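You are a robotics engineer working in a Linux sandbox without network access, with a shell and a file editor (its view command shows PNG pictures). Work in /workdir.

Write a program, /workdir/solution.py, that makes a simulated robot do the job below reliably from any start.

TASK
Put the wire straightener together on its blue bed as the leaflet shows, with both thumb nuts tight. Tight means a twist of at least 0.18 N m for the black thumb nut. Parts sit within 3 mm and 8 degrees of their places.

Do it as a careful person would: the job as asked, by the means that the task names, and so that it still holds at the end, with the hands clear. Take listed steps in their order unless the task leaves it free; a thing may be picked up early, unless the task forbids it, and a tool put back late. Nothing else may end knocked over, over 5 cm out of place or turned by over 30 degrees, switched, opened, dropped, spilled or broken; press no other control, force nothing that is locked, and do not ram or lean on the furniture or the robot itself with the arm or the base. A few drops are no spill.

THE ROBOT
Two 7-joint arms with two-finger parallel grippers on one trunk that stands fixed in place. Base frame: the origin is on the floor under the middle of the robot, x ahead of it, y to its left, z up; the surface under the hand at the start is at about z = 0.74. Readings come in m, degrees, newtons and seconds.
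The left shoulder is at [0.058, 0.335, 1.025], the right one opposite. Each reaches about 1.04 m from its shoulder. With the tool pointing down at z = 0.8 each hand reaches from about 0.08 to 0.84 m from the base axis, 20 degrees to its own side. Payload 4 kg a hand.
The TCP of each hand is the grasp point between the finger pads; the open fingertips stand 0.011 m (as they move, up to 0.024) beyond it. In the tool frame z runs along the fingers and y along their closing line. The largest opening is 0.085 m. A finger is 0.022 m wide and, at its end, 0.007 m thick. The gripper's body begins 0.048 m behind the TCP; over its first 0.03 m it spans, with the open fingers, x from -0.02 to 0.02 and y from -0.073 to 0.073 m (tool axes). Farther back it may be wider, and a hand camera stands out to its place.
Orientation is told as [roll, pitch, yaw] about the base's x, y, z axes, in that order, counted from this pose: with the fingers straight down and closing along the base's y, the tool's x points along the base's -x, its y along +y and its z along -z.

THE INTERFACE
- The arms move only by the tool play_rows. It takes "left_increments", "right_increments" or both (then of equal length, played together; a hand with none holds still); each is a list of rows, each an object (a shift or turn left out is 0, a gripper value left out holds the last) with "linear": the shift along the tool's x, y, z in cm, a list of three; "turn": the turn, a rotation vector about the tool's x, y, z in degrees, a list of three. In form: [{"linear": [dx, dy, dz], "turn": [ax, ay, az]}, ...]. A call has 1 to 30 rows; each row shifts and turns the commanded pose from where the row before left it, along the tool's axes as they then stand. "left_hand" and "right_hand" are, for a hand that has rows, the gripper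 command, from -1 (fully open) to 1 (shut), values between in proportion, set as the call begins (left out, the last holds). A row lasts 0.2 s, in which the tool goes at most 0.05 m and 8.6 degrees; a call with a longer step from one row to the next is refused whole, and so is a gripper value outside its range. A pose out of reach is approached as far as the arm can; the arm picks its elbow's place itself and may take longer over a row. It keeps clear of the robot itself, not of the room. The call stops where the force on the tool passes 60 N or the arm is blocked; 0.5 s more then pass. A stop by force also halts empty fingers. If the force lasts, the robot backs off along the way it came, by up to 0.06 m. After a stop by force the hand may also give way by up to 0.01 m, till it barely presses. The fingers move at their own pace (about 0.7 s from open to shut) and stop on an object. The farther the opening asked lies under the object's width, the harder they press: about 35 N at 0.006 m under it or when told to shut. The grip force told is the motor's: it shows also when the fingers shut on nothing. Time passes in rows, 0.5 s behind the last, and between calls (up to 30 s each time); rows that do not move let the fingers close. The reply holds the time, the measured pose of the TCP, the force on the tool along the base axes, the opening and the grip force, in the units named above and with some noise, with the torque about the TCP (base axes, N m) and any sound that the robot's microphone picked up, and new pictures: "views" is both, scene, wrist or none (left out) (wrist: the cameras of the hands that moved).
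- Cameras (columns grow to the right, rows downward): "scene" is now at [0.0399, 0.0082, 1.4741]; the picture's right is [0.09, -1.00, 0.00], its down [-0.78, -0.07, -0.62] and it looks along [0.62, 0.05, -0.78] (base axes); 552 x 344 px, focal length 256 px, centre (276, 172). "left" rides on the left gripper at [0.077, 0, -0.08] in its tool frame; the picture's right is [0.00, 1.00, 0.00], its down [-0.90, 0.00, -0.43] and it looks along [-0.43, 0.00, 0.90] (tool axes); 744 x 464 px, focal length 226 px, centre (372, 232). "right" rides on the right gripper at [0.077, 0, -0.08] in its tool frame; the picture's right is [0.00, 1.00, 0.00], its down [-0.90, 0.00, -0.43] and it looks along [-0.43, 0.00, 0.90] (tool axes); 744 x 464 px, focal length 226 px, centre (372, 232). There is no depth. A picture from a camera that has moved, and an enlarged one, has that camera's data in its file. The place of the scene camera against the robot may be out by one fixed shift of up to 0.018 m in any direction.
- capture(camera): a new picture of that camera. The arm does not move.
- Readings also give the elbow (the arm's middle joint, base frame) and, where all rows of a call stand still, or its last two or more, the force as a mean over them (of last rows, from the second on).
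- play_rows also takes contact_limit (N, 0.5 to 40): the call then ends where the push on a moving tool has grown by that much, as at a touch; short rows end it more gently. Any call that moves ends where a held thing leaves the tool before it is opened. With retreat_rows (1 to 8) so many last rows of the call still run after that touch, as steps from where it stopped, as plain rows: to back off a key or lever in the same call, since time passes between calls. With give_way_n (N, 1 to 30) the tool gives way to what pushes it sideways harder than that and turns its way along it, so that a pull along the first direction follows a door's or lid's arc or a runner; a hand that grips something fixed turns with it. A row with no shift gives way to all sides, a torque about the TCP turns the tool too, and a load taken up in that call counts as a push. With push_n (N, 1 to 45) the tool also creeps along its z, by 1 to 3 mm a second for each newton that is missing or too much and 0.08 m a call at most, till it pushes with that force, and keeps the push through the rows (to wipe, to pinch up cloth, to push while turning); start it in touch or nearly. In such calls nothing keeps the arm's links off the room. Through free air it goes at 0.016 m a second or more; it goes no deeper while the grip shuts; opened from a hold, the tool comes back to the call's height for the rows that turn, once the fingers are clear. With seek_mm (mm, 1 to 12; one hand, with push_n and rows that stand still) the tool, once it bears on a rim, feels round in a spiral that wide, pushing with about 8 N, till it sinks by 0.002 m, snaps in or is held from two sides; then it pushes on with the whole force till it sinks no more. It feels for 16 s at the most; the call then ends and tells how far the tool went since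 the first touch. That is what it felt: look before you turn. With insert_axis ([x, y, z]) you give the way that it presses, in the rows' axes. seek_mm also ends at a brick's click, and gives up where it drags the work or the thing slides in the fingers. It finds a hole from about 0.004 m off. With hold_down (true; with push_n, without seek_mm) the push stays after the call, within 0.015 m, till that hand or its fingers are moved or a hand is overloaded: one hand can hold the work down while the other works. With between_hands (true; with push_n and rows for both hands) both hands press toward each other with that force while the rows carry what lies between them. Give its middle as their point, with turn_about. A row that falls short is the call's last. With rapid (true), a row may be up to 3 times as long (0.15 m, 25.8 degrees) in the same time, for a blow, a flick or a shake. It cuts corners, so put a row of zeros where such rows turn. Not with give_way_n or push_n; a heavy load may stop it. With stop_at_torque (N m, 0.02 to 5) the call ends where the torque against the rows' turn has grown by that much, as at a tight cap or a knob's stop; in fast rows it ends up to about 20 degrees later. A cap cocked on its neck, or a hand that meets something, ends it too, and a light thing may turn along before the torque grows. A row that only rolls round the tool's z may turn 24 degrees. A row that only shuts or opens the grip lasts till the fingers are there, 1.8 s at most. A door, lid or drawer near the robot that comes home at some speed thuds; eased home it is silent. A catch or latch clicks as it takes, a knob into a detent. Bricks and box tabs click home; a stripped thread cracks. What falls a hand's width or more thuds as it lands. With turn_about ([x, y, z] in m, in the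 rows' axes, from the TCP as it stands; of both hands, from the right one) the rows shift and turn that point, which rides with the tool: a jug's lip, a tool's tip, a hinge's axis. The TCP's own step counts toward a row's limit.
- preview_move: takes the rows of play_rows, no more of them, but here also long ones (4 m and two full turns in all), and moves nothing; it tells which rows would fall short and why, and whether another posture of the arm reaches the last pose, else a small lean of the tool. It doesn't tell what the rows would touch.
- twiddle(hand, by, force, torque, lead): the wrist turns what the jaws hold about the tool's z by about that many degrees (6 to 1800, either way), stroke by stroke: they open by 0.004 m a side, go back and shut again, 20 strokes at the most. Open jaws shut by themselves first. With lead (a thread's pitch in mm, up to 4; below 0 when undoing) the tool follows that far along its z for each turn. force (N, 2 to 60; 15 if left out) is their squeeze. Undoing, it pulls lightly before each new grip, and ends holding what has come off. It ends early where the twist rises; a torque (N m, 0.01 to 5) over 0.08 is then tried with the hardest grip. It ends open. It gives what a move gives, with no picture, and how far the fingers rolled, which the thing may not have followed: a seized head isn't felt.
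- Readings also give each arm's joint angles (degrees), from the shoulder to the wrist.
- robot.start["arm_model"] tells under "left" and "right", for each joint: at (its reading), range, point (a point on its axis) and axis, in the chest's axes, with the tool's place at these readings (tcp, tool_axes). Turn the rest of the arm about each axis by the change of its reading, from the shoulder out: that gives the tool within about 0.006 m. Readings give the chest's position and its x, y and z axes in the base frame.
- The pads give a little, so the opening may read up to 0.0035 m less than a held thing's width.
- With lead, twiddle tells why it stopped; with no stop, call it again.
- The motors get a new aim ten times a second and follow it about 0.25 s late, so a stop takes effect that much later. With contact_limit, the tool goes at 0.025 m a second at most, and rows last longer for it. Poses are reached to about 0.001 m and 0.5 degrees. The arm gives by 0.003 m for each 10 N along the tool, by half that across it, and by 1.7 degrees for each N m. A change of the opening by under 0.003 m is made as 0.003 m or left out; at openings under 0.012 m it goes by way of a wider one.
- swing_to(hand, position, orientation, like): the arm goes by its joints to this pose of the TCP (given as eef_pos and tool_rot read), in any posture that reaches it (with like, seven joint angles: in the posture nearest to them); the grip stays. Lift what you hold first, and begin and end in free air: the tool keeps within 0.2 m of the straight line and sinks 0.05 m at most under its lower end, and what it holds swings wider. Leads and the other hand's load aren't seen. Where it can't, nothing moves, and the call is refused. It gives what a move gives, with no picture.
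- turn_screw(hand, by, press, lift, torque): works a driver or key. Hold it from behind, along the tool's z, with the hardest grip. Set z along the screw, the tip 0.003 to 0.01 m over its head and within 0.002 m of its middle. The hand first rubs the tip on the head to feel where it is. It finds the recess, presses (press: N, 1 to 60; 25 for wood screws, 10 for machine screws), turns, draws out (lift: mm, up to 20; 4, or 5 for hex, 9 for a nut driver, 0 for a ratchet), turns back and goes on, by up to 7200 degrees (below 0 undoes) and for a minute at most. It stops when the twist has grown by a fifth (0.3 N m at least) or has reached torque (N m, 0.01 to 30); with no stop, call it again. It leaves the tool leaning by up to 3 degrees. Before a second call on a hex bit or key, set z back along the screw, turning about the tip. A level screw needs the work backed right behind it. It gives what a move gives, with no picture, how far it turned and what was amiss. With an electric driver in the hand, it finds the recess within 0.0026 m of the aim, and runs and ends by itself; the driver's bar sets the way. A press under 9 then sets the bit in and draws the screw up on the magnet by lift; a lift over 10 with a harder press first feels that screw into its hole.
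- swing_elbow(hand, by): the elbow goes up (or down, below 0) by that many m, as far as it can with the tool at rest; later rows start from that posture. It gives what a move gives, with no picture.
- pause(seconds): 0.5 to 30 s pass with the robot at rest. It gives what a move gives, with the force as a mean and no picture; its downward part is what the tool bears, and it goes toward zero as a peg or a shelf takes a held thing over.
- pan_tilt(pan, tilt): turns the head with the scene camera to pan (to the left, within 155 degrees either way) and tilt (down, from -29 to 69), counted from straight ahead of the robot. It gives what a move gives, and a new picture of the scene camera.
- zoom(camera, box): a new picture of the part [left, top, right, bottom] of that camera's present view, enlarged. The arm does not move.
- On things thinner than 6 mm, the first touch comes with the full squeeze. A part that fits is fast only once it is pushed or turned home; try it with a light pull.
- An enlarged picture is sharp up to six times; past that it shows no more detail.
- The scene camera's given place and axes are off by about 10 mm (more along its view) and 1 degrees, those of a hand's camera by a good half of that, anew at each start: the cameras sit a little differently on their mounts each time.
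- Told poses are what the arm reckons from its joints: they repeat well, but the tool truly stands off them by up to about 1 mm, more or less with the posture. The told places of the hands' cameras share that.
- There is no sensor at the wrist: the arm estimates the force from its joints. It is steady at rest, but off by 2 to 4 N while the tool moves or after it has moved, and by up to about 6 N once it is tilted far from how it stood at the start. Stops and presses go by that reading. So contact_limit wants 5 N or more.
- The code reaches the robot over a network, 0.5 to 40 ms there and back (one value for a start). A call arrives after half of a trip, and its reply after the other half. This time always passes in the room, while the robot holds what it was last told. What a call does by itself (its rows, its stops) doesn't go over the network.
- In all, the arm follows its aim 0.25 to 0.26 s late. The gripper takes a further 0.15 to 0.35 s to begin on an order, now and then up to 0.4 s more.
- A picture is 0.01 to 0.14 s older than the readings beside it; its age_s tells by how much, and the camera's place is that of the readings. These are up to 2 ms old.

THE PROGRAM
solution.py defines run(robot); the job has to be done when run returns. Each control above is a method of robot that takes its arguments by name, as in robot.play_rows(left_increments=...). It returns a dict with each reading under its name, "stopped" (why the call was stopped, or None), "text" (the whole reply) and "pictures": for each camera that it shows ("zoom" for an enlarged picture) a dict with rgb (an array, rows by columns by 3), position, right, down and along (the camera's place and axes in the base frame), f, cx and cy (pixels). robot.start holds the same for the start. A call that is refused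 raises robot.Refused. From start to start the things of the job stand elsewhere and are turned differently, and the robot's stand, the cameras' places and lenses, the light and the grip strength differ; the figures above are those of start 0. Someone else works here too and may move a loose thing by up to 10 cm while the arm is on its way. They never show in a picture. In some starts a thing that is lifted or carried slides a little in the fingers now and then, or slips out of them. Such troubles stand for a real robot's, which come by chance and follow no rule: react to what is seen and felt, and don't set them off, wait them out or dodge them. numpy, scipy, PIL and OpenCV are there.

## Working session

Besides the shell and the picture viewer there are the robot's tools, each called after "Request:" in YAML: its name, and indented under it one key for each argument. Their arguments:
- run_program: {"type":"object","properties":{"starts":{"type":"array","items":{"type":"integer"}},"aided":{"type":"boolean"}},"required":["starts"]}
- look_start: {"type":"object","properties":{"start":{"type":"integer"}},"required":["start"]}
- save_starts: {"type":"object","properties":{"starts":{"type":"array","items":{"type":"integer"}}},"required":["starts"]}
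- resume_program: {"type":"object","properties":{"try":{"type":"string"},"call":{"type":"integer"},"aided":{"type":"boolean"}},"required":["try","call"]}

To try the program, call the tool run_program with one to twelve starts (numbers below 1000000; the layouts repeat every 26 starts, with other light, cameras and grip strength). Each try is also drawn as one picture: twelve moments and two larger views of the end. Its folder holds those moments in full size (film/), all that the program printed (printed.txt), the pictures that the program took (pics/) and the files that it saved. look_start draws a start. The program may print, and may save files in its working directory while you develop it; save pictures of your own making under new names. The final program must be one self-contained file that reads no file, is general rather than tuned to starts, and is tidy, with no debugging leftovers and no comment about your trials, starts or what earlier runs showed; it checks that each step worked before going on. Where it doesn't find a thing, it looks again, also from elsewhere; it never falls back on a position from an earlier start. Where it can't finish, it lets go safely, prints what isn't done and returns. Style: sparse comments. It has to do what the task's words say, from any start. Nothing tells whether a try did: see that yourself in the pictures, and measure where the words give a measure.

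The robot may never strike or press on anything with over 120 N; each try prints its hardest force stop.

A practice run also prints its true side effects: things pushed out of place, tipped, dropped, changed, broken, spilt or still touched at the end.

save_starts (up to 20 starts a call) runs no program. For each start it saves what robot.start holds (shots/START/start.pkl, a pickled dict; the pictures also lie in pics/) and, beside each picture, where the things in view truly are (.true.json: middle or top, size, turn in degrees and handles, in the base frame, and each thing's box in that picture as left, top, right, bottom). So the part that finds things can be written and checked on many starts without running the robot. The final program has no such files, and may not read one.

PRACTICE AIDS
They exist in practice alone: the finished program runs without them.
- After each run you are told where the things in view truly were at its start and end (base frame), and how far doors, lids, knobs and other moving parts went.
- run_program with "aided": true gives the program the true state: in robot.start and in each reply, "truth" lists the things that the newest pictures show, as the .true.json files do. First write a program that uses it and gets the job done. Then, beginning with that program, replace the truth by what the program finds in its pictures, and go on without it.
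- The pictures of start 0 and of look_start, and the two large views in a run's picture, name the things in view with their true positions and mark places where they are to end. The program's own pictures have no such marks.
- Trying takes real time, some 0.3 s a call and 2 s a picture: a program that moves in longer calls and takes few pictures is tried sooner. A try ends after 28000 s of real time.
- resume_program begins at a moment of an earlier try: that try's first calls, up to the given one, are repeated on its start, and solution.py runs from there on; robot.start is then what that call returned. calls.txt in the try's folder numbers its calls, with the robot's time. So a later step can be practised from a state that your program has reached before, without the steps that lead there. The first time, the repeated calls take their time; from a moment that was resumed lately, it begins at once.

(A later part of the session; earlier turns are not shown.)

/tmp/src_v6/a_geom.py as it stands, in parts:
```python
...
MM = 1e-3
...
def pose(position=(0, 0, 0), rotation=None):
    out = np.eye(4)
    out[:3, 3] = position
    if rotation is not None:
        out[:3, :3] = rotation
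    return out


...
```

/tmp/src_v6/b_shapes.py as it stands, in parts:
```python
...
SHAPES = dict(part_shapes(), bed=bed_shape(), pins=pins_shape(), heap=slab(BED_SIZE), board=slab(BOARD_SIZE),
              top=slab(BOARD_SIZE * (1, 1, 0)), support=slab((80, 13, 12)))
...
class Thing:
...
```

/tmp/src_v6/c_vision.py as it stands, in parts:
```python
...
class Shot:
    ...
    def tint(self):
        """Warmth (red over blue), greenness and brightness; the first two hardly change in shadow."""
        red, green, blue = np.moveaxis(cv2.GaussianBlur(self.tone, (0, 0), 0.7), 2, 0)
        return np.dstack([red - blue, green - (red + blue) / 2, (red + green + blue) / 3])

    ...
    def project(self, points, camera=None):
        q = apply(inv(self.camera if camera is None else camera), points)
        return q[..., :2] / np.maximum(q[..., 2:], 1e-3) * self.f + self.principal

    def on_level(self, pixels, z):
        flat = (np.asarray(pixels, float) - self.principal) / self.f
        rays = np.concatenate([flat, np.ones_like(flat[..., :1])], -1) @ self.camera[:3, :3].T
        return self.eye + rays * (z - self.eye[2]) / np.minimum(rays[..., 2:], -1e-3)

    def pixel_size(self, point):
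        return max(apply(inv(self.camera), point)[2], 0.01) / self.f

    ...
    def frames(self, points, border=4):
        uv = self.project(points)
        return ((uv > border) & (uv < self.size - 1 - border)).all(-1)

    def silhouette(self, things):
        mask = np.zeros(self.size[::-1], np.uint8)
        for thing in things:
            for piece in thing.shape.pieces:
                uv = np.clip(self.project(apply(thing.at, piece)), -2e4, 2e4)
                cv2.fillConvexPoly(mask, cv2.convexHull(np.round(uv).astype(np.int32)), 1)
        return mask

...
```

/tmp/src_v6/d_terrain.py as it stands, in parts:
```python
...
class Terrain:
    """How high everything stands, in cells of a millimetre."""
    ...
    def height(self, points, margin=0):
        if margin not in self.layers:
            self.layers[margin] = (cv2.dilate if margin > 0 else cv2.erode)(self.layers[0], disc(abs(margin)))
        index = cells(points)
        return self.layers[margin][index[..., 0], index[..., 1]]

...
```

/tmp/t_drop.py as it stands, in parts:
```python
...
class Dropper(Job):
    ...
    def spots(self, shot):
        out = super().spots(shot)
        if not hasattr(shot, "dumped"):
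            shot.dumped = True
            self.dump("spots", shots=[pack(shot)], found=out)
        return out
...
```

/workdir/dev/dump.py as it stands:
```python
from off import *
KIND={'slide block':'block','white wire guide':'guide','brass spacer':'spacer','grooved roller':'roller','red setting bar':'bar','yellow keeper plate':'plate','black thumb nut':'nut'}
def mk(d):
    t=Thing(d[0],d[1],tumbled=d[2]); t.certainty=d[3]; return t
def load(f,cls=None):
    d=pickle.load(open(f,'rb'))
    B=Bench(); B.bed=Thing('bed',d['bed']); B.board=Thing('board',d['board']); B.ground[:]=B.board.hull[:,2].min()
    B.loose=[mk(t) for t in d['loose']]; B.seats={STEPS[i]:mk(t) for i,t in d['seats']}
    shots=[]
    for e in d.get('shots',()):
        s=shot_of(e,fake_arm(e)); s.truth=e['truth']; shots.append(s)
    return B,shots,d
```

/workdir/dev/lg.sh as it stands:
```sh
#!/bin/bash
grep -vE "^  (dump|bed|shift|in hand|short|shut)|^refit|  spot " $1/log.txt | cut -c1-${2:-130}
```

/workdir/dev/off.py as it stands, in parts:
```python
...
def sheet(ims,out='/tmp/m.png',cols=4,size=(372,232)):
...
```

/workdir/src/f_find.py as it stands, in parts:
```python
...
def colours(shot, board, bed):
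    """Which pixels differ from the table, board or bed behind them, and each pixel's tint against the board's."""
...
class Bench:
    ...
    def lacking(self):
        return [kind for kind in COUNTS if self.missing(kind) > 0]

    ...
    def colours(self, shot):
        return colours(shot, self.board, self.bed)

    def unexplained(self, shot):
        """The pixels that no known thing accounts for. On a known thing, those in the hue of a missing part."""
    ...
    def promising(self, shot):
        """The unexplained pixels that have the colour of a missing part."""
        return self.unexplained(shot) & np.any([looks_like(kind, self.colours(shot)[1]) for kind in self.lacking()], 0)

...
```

```bash
cd /workdir; dev/lg.sh runs/032_start18 150 | sed -n '1,4p;22,140p'; grep -n "^nut" runs/032_start18/log.txt | head -3
```

```text
cal right [654.57, 9.75, 775.01] [3.67, -0.08, 11.2]
cal left [655.42, 9.98, 774.66] [4.62, -1.07, 3.33]
  study 2 [770.0, -322.0, 798.0] spacer 0.18 spacer 0.23 88.45
  study 3 [777.0, -326.0, 782.0] spacer 0.17 spacer 0.21 145.52
  blank [786.0, -276.0, 764.0]
  blank [580.0, -500.0, 746.0]
  blank [743.0, 622.0, 746.0]
  blank [863.0, 623.0, 746.0]
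  blank [746.0, -672.0, 746.0]
survey 474.4 ['nut']
block (-22.6, -25, 0) t 474.4 at [577.0, 199.0, 770.0] left cost 1.28 True lean 0.0 0.0
  seated block 0.83 0.54 [0.39, -0.1, 0.13] [-0.24, -0.57, 0.19]
block (-22.6, 25, 0) t 508.7 at [575.0, 340.0, 770.0] left cost 0.92 True lean 0.0 0.0
  seated block 0.87 0.64 [0.38, -0.37, 0.19] [-0.01, -0.63, -0.06]
bar (-45.2, 0, 0) t 530.5 at [764.0, -156.0, 770.0] right cost 0.65 True lean 9.0 9.0
  seated bar 0.73 1.0 [0.47, 0.31, 0.06] [0.2, -0.48, -0.05]
spacer (17, -50, 0) t 559.4 at [784.0, 155.0, 762.0] left cost 1.62 True lean 10.0 10.0
  SEEK [-1.15, -0.34, -0.38] [-0.6, 0.4, 2.2] ft hand): it sank and bears again, or is
  seated spacer 0.72 1.0 [-0.47, 0.24, -0.05] [0.87, 0.3, 0.0]
spacer (17, 0, 0) t 590.8 at [621.0, 176.0, 762.0] left cost 0.63 True lean 0.0 0.0
  seated spacer 0.88 1.0 [0.23, -0.18, -0.07] [0.16, 0.8, -0.0]
spacer (17, 50, 0) t 615.0 at [657.0, 374.0, 762.0] left cost 0.82 True lean 0.0 0.0
  SLID? 0.41 0.53 0.84
  seated spacer 0.75 1.0 [0.16, -0.36, -0.11] [0.79, -0.05, 0.01]
roller (17, -50, 10) t 643.2 at [748.0, 44.0, 764.0] left cost 0.9 True lean 10.0 10.0
  seated roller 0.76 1.0 [0.3, 0.06, -0.06] [0.43, -0.02, -0.0]
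roller (17, 0, 10) t 672.2 at [647.0, 270.0, 764.0] left cost 0.23 True lean 0.0 0.0
  seated roller 0.81 1.0 [0.47, -0.18, -0.46] [0.32, -0.29, 0.05]
roller (17, 50, 10) t 697.9 at [740.0, 418.0, 764.0] left cost 0.2 True lean 0.0 0.0
  SEEK [-0.84, -0.44, 0.53] [-0.6, 0.9, 1.0] ft hand): it sank and bears again, or is
  seated roller 0.71 1.0 [0.46, -0.03, -0.03] [0.45, -0.68, 0.0]
roller (-16.4, -25, 10) t 730.4 at [626.0, 219.0, 764.0] left cost 0.2 True lean 0.0 0.0
  blank [616.0, 218.0, 764.0]
roller (-16.4, -25, 10) t 743.4 at [574.0, 231.0, 764.0] left cost 0.23 True lean 0.0 0.0
  seated roller 0.83 1.0 [0.31, -0.21, 0.24] [0.23, 0.75, -0.0]
roller (-16.4, 25, 10) t 774.0 at [706.0, 288.0, 764.0] left cost 1.25 True lean 0.0 0.0
  seated roller 0.77 1.0 [0.26, 0.6, 0.27] [0.29, 1.09, -0.02]
guide (0, -110, 0) t 807.1 at [551.0, -183.0, 772.0] right cost 0.05 True lean 0.0 0.0
  seated guide 0.75 0.0 [0.13, -0.57, 0.25] [-0.27, -1.09, 0.33]
  seated guide 0.86 0.56 [-0.64, -0.89, 0.47] [1.63, 0.09, 0.75]
guide (0, 110, 0) t 850.1 at [565.0, -57.0, 772.0] left cost 0.05 True lean 0.0 0.0
  SLID? 0.6 0.72 0.7
  seated guide 0.7 0.0 [0.43, -0.66, 0.18] [-0.43, 0.2, -0.24]
  seated guide 0.77 0.41 [0.68, 0.11, 0.46] [-1.33, 0.05, 0.51]
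  seated bar 0.62 1.0 [0.24, 0.34, 0.05] [-0.02, -0.53, -0.06]
  seated roller 0.58 1.0 [0.17, -0.05, -0.13] [-0.1, 0.45, -0.0]
  seated roller 0.6 1.0 [0.08, -0.37, -0.21] [0.43, 0.63, -0.01]
  seated roller 0.66 1.0 [0.13, -0.21, 0.04] [-0.63, 0.07, 0.0]
  seated roller 0.67 1.0 [0.17, -0.22, 0.02] [-0.31, -0.23, -0.0]
  seated roller 0.77 1.0 [0.28, 0.64, 0.14] [-0.02, 0.22, 0.0]
  seated guide 0.8 0.37 [-0.05, -0.24, 0.32] [-0.81, -0.09, 0.15]
  seated guide 0.75 0.45 [0.14, -0.03, 0.29] [-0.64, 0.07, 0.18]
  REVIEW []
plate (0, 0, 26.5) t 902.8 at [748.0, -281.0, 774.0] right cost 0.28 True lean 0.0 0.0
  seated plate 0.91 1.0 [0.86, -0.38, 0.46] [0.2, 0.2, -0.05]
nut (-17, -81, 37.5) t 936.3 at [674.0, -273.0, 765.0] right cost 0.19 True lean 0.0 0.0
  seated nut 0.87 0.65 [0.08, 0.32, 0.77] [0.75, 0.05, 0.0]
tighten right 0.0 964.7
  nut height 0.82 5.8
  twiddle 1800 {'lead': 1.0, 'torque': 0.3} None 910.0 6 None 1037.2
  nut height 0.83 3.57
  twiddle 1800 {'lead': 1.0, 'torque': 0.3} None 910.0 6 None 1112.8
  nut height 0.85 1.02
  twiddle 1800 {'lead': 1.0, 'torque': 0.3} the twist at the wrist rose to the torque asked for 332.0 4 None 1165.8
  twiddle 300 {'torque': 0.42} the twist at the wrist rose to the torque asked for 1.0 2 None 1177.9
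  nut height 0.85 0.23
  blank [632.0, 87.0, 782.0]
  blank [693.0, 99.0, 782.0]
  blank [673.0, 110.0, 782.0]
  blank [697.0, 121.0, 782.0]
  blank [654.0, 9.0, 797.0]
  study 2 [682.0, -14.0, 782.0] nut 0.07 nut 0.15 79.3
  study 3 [688.0, -11.0, 794.0] nut 0.05 nut 0.16 66.51
nut (17, 81, 37.5) t 1315.9 at [636.0, -484.0, 747.0] left cost inf True lean 89.0 90.0
  JOSTLE inf None None None
  study 2 [637.0, -478.0, 750.0] nut 0.39 nut 0.41 179.97
  study 3 [637.0, -484.0, 747.0] nut 0.28 nut 0.29 179.97
  blank [528.0, -542.0, 746.0]
  study 2 [741.0, -579.0, 746.0] nut 0.07 nut 0.08 60.95
nut (17, 81, 37.5) t 1482.0 at [637.0, -484.0, 747.0] left cost inf True lean 89.0 90.0
  JOSTLE inf None None None
  blank [637.0, -484.0, 747.0]
  blank [656.0, -82.0, 782.0]
  blank [836.0, -196.0, 746.0]
  blank [657.0, 100.0, 782.0]
  blank [618.0, 4.0, 782.0]
  blank [696.0, 120.0, 782.0]
  blank [631.0, 102.0, 782.0]
nut (17, 81, 37.5) t 1588.5 at [637.0, -484.0, 747.0] left cost inf True lean 90.0 90.0
  JOSTLE inf None None None
  study 2 [639.0, -477.0, 748.0] nut 0.35 nut 0.36 179.99
  study 3 [637.0, -484.0, 747.0] nut 0.42 nut 0.43 179.95
nut (17, 81, 37.5) t 1690.0 at [637.0, -484.0, 747.0] left cost inf True lean 90.0 90.0
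  JOSTLE inf None None None
  blank [637.0, -484.0, 747.0]
  study 2 [637.0, -473.0, 746.0] nut 0.22 nut 0.25 178.56
  study 3 [637.0, -484.0, 748.0] nut 0.23 nut 0.24 177.87
nut (17, 81, 37.5) t 1823.6 at [637.0, -484.0, 747.0] left cost inf True lean 89.0 90.0
  JOSTLE inf None None None
  study 2 [637.0, -474.0, 746.0] nut 0.42 nut 0.45 178.35
  study 3 [637.0, -484.0, 747.0] nut 0.26 nut 0.27 179.93
  blank [639.0, -477.0, 746.0]
nut (17, 81, 37.5) t 1936.8 at [636.0, -484.0, 747.0] left cost inf True lean 89.0 90.0
  JOSTLE inf None None None
  blank [636.0, -484.0, 747.0]
  blank [742.0, -582.0, 746.0]
  blank [598.0, -277.0, 764.0]
  blank [655.0, -84.0, 782.0]
  blank [628.0, 14.0, 782.0]
  blank [629.0, -35.0, 782.0]
  blank [649.0, 96.0, 782.0]
  blank [631.0, -54.0, 782.0]
  blank [694.0, -11.0, 782.0]
  blank [827.0, -65.0, 746.0]
  blank [693.0, 89.0, 782.0]
nut (17, 81, 37.5) t 2069.5 at [637.0, -484.0, 747.0] left cost inf True lean 89.0 90.0
  JOSTLE inf None None None
  blank [637.0, -484.0, 747.0]
nut (17, 81, 37.5) t 2122.7 at [637.0, -484.0, 747.0] left cost inf True lean 89.0 90.0
  JOSTLE inf None None None
  blank [637.0, -484.0, 747.0]
  blank [642.0, -477.0, 746.0]
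nut (17, 81, 37.5) t 2178.9 at [637.0, -484.0, 747.0] left cost inf True lean 90.0 90.0
325:nut (-17, -81, 37.5) t 936.3 at [674.0, -273.0, 765.0] right cost 0.19 True lean 0.0 0.0
370:nut (17, 81, 37.5) t 1315.9 at [636.0, -484.0, 747.0] left cost inf True lean 89.0 90.0
395:nut (17, 81, 37.5) t 1482.0 at [637.0, -484.0, 747.0] left cost inf True lean 89.0 90.0
```

View /workdir/runs/032_start18/film.png

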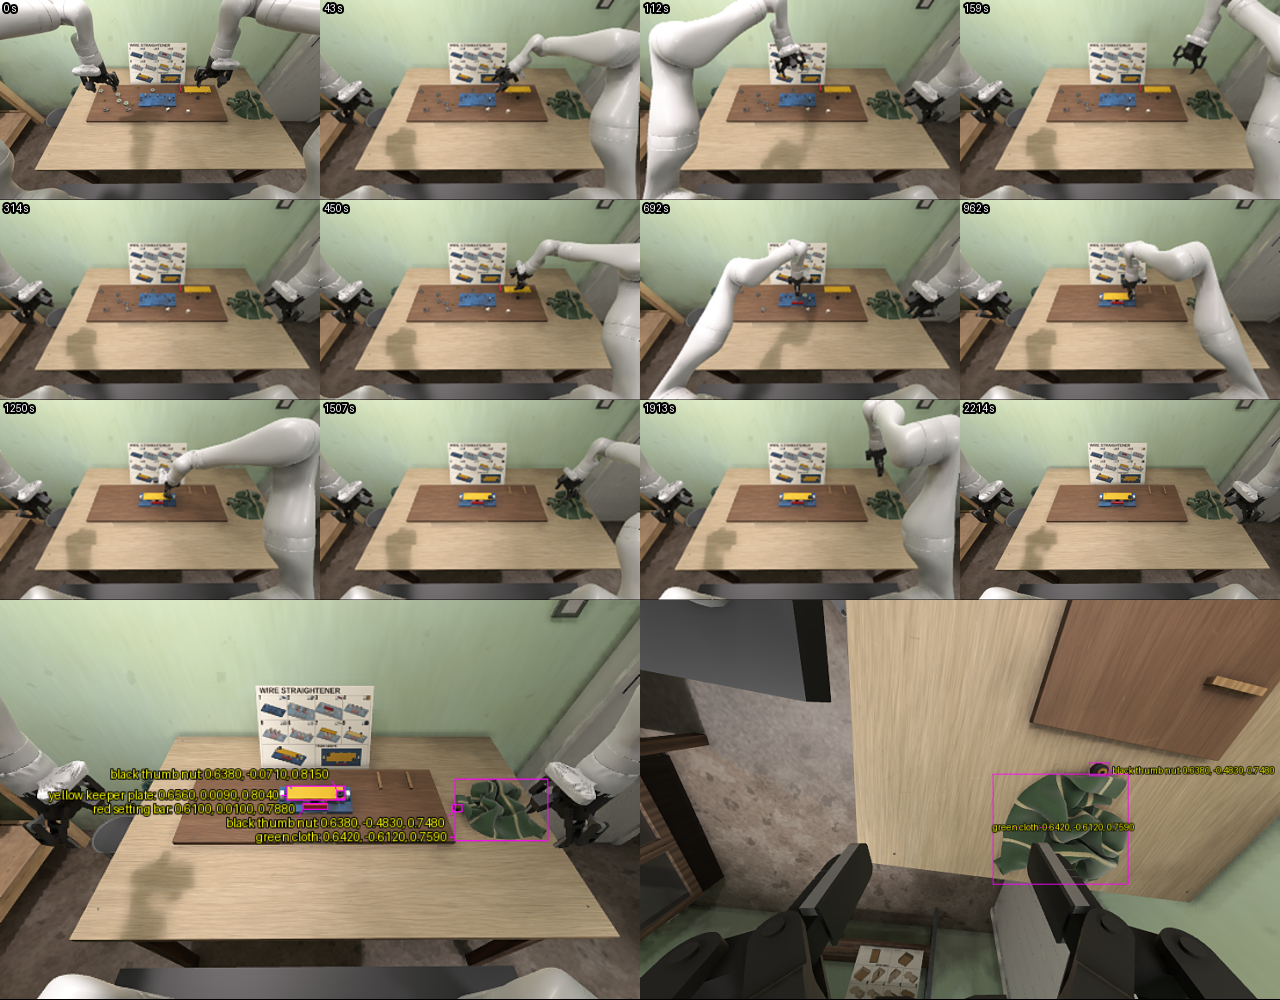

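```bash
cd /workdir; sed -n 1,75p runs/032_start18/log.txt | grep -v dump | cut -c1-110 | tail -48; ls runs/032_start18/*jostle*; cat /tmp/v8.py; cat > /tmp/r2.py <<'E'
from dump import *
R='/workdir/runs/032_start18/'
ims=[]
for f in sorted(glob.glob(R+'d*.pk')):
    B,shots,d=load(f)
    p=np.array([.638,-.483,.748])
    for s in shots[-1:]:
        if s.frames(p,20) and len(ims)<24:
            uv=s.project(p); r=.05/s.pixel_size(p)
            crop=lambda im: cv2.warpAffine(im,np.array([[130/r,0,130-uv[0]*130/r],[0,130/r,130-uv[1]*130/r]]),(260,260))
            B.ground=np.load(R+'ground.npz')['ground']
            im=s.rgb.copy(); un=B.unexplained(s); e=un^(cv2.erode(un.astype(np.uint8),np.ones((2,2)))>0); im[e]=(255,0,255)
            ims.append((crop(im),f.split('/')[-1]))
sheet(ims,cols=6,size=(260,260))
E
/tmp/py /tmp/r2.py
```

```text
cal right [654.57, 9.75, 775.01] [3.67, -0.08, 11.2]
cal left [655.42, 9.98, 774.66] [4.62, -1.07, 3.33]
  spot [552.0, -191.0, 764.0] guide 0.57 0.06
  spot [567.0, -61.0, 764.0] guide 0.58 0.0
  spot [767.0, -160.0, 764.0] bar 0.74 1.0
  spot [576.0, 199.0, 764.0] block 0.71 0.64
  spot [621.0, 177.0, 764.0] spacer 0.58 1.0
  spot [627.0, 222.0, 764.0] roller 0.64 1.0
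  spot [575.0, 342.0, 764.0] block 0.7 0.67
  spot [749.0, 45.0, 764.0] roller 0.63 1.0
  spot [648.0, 272.0, 764.0] roller 0.64 1.0
  spot [707.0, 290.0, 764.0] roller 0.61 1.0
  spot [783.0, 155.0, 764.0] spacer 0.65 1.0
  spot [741.0, 420.0, 764.0] roller 0.62 1.0
  spot [834.0, 214.0, 746.0] block 0.13 0.35
  spot [753.0, -278.0, 764.0] plate 0.89 1.0
  spot [745.0, -280.0, 785.0] None 0.0 None
  spot [675.0, -273.0, 764.0] nut 0.76 0.3
  spot [637.0, -481.0, 746.0] spacer 0.44 1.0
  spot [835.0, -196.0, 746.0] guide 0.15 0.01
  spot [524.0, -556.0, 746.0] nut 0.2 0.03
  study 2 [770.0, -322.0, 798.0] spacer 0.18 spacer 0.23 88.45
  study 3 [777.0, -326.0, 782.0] spacer 0.17 spacer 0.21 145.52
  study 2 [732.0, -198.0, 785.0] spacer 0.17 spacer 0.39 90.91
  study 3 [726.0, -196.0, 769.0] nut 0.1 spacer 0.27 94.09
  blank [834.0, 214.0, 746.0]
  blank [835.0, -196.0, 746.0]
  blank [637.0, -481.0, 746.0]
  study 2 [532.0, -543.0, 767.0] nut 0.13 nut 0.14 102.21
  study 3 [529.0, -553.0, 748.0] nut 0.07 nut 0.08 93.63
  spot [657.0, 374.0, 764.0] spacer 0.68 1.0
  spot [786.0, -336.0, 764.0] None 0.0 None
  spot [786.0, -221.0, 764.0] None 0.0 None
  spot [829.0, -77.0, 746.0] nut 0.1 0.12
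runs/032_start18/d122_jostle.pk
runs/032_start18/d136_jostle.pk
runs/032_start18/d155_jostle.pk
runs/032_start18/d159_jostle.pk
runs/032_start18/d169_jostle.pk
runs/032_start18/d180_jostle.pk
runs/032_start18/d207_jostle.pk
runs/032_start18/d214_jostle.pk
runs/032_start18/d222_jostle.pk
from dump import *
import time
st=pickle.load(open('/workdir/shots/8/start.pkl','rb'))
J=Job(types.SimpleNamespace(start=st))
L=lambda n: load(glob.glob(f'/workdir/runs/028_start8/d{n}_*.pk')[0])
B,(s26,),d=L('026'); s25=L('025')[1][0]
wides=[L(n)[1][0] for n in ('001','002','003')]
B.ground=map_ground(wides,B.board); B.map_cloth(s26); print(B.ground.dtype)
ims=[]
for s in (wides[2],s25,s26,L('030')[1][0]):
    table=B.ground.min()
    behind = s.on_level(np.dstack(np.indices(s.size[::-1])[::-1]), table+0.01)
    mound = (Terrain(B.ground).height(behind) > table + MM) & (s.silhouette([B.board]) == 0)
    im=s.rgb.copy(); u=B.unexplained(s); im[u]=im[u]//2+np.array([0,0,127],np.uint8)
    e=mound^cv2.erode(mound.astype(np.uint8),disc(1)).astype(bool); im[e]=(255,0,0)
    print([(np.round(p/MM),round(r/MM)) for p,r in B.spots(s)][:5])
    ims.append(im)
import PIL.Image as I
I.fromarray(np.vstack([np.hstack(ims[:2]),np.hstack(ims[2:4])])).save('/tmp/m1.png')
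spot=B.spots(s25)[0][0]
m,t=B.recognise([s25],spot,['nut']); print(m,t.centre/MM,t.at[:3,2],t.certainty)
B.loose.append(t)
seat=B.bed.at@pose(np.array(STEPS[14].place)*MM)
t0=time.time();m=plan(J.arms,t,seat,B.terrain(t),B.free_spots('nut'),0); print(m.cost,m.final,m.pick.gap,m.put.gap,time.time()-t0)
print(np.round(m.pick.tool,3), m.at[:3,2])
```

View /tmp/m.png

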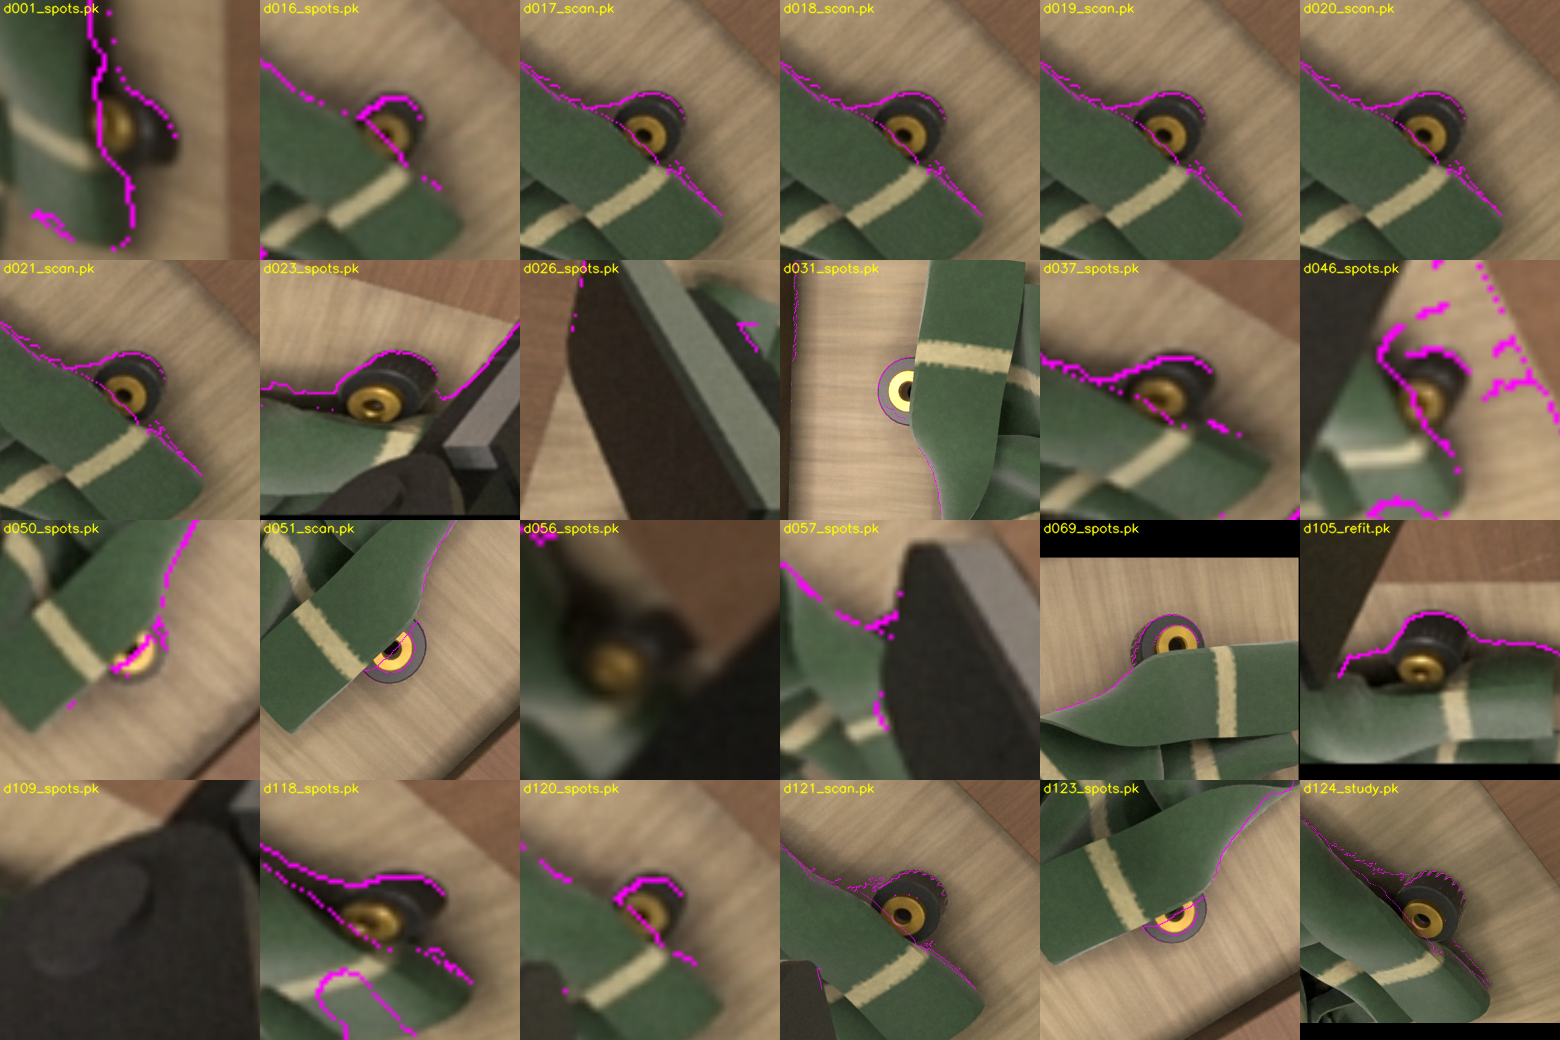

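```bash
cd /workdir; cat > /tmp/r3.py <<'E'
from dump import *
R='/workdir/runs/032_start18/'
G=np.load(R+'ground.npz')['ground']; p=np.array([.638,-.483,.748])
ims=[]
for n in (31,69,123,50):
    B,(s,),d=load(glob.glob(R+f'd{n:03d}_*.pk')[0]); B.ground=G
    table=G.min(); behind = s.on_level(np.dstack(np.indices(s.size[::-1])[::-1]), table)
    mound = (Terrain(B.ground).height(behind) > table + MM) & (s.silhouette([B.board]) == 0)
    un=B.unexplained(s); pr=B.promising(s); tint=B.colours(s)[1]
    uv=s.project(p).astype(int); r=int(.04/s.pixel_size(p)); c=lambda im: im[max(uv[1]-r,0):uv[1]+r,max(uv[0]-r,0):uv[0]+r]
    body=s.silhouette([Thing('roller',pose(p-SHAPES['roller'].middle))])>0
    print(n,B.lacking(),[(np.round(q/MM),round(r/MM)) for q,r in B.spots(s)][:4],'mound',mound[body].mean(),(un&body).sum(),(pr&body).sum(),np.percentile(tint[un&body],[10,30,50,70,90],axis=0).round(2).T.tolist())
    ims+= [c(s.rgb),c(np.dstack([mound,un,pr]).astype(np.uint8)*255)]
ims.append(np.uint8(np.clip((G[350:950,100:700]-G.min())*4000,0,255)))
sheet(ims,cols=5,size=(300,300))
E
/tmp/py /tmp/r3.py
```

```text
31 ['spacer', 'nut'] [] mound 0.0 1566 1566 [[-0.37, -0.37, -0.36, -0.35, -0.23], [-0.0, 0.0, 0.0, 0.01, 0.03], [-0.18, -0.01, 0.04, 0.09, 0.12]]
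69 ['nut'] [(array([ 638., -478.,  747.]), 10), (array([ 526., -546.,  747.]), 6)] mound 0.0 3645 3490 [[-0.42, -0.4, -0.23, 0.37, 0.46], [0.02, 0.03, 0.04, 0.22, 0.27], [-0.54, -0.28, -0.23, -0.09, 0.28]]
123 ['nut'] [(array([ 637., -477.,  747.]), 6)] mound 0.0 2182 2058 [[-0.42, -0.41, -0.28, 0.25, 0.39], [-0.01, -0.01, 0.01, 0.16, 0.22], [-0.09, 0.03, 0.09, 0.19, 0.54]]
50 ['nut'] [(array([ 646., -114.,  765.]), 60), (array([633.,  13., 783.]), 21), (array([654., -99., 783.]), 11), (array([ 638., -478.,  747.]), 10)] mound 0.0 82 44 [[-0.24, -0.03, 0.06, 0.16, 0.35], [0.01, 0.07, 0.11, 0.15, 0.21], [-0.01, 0.11, 0.19, 0.33, 0.44]]
```

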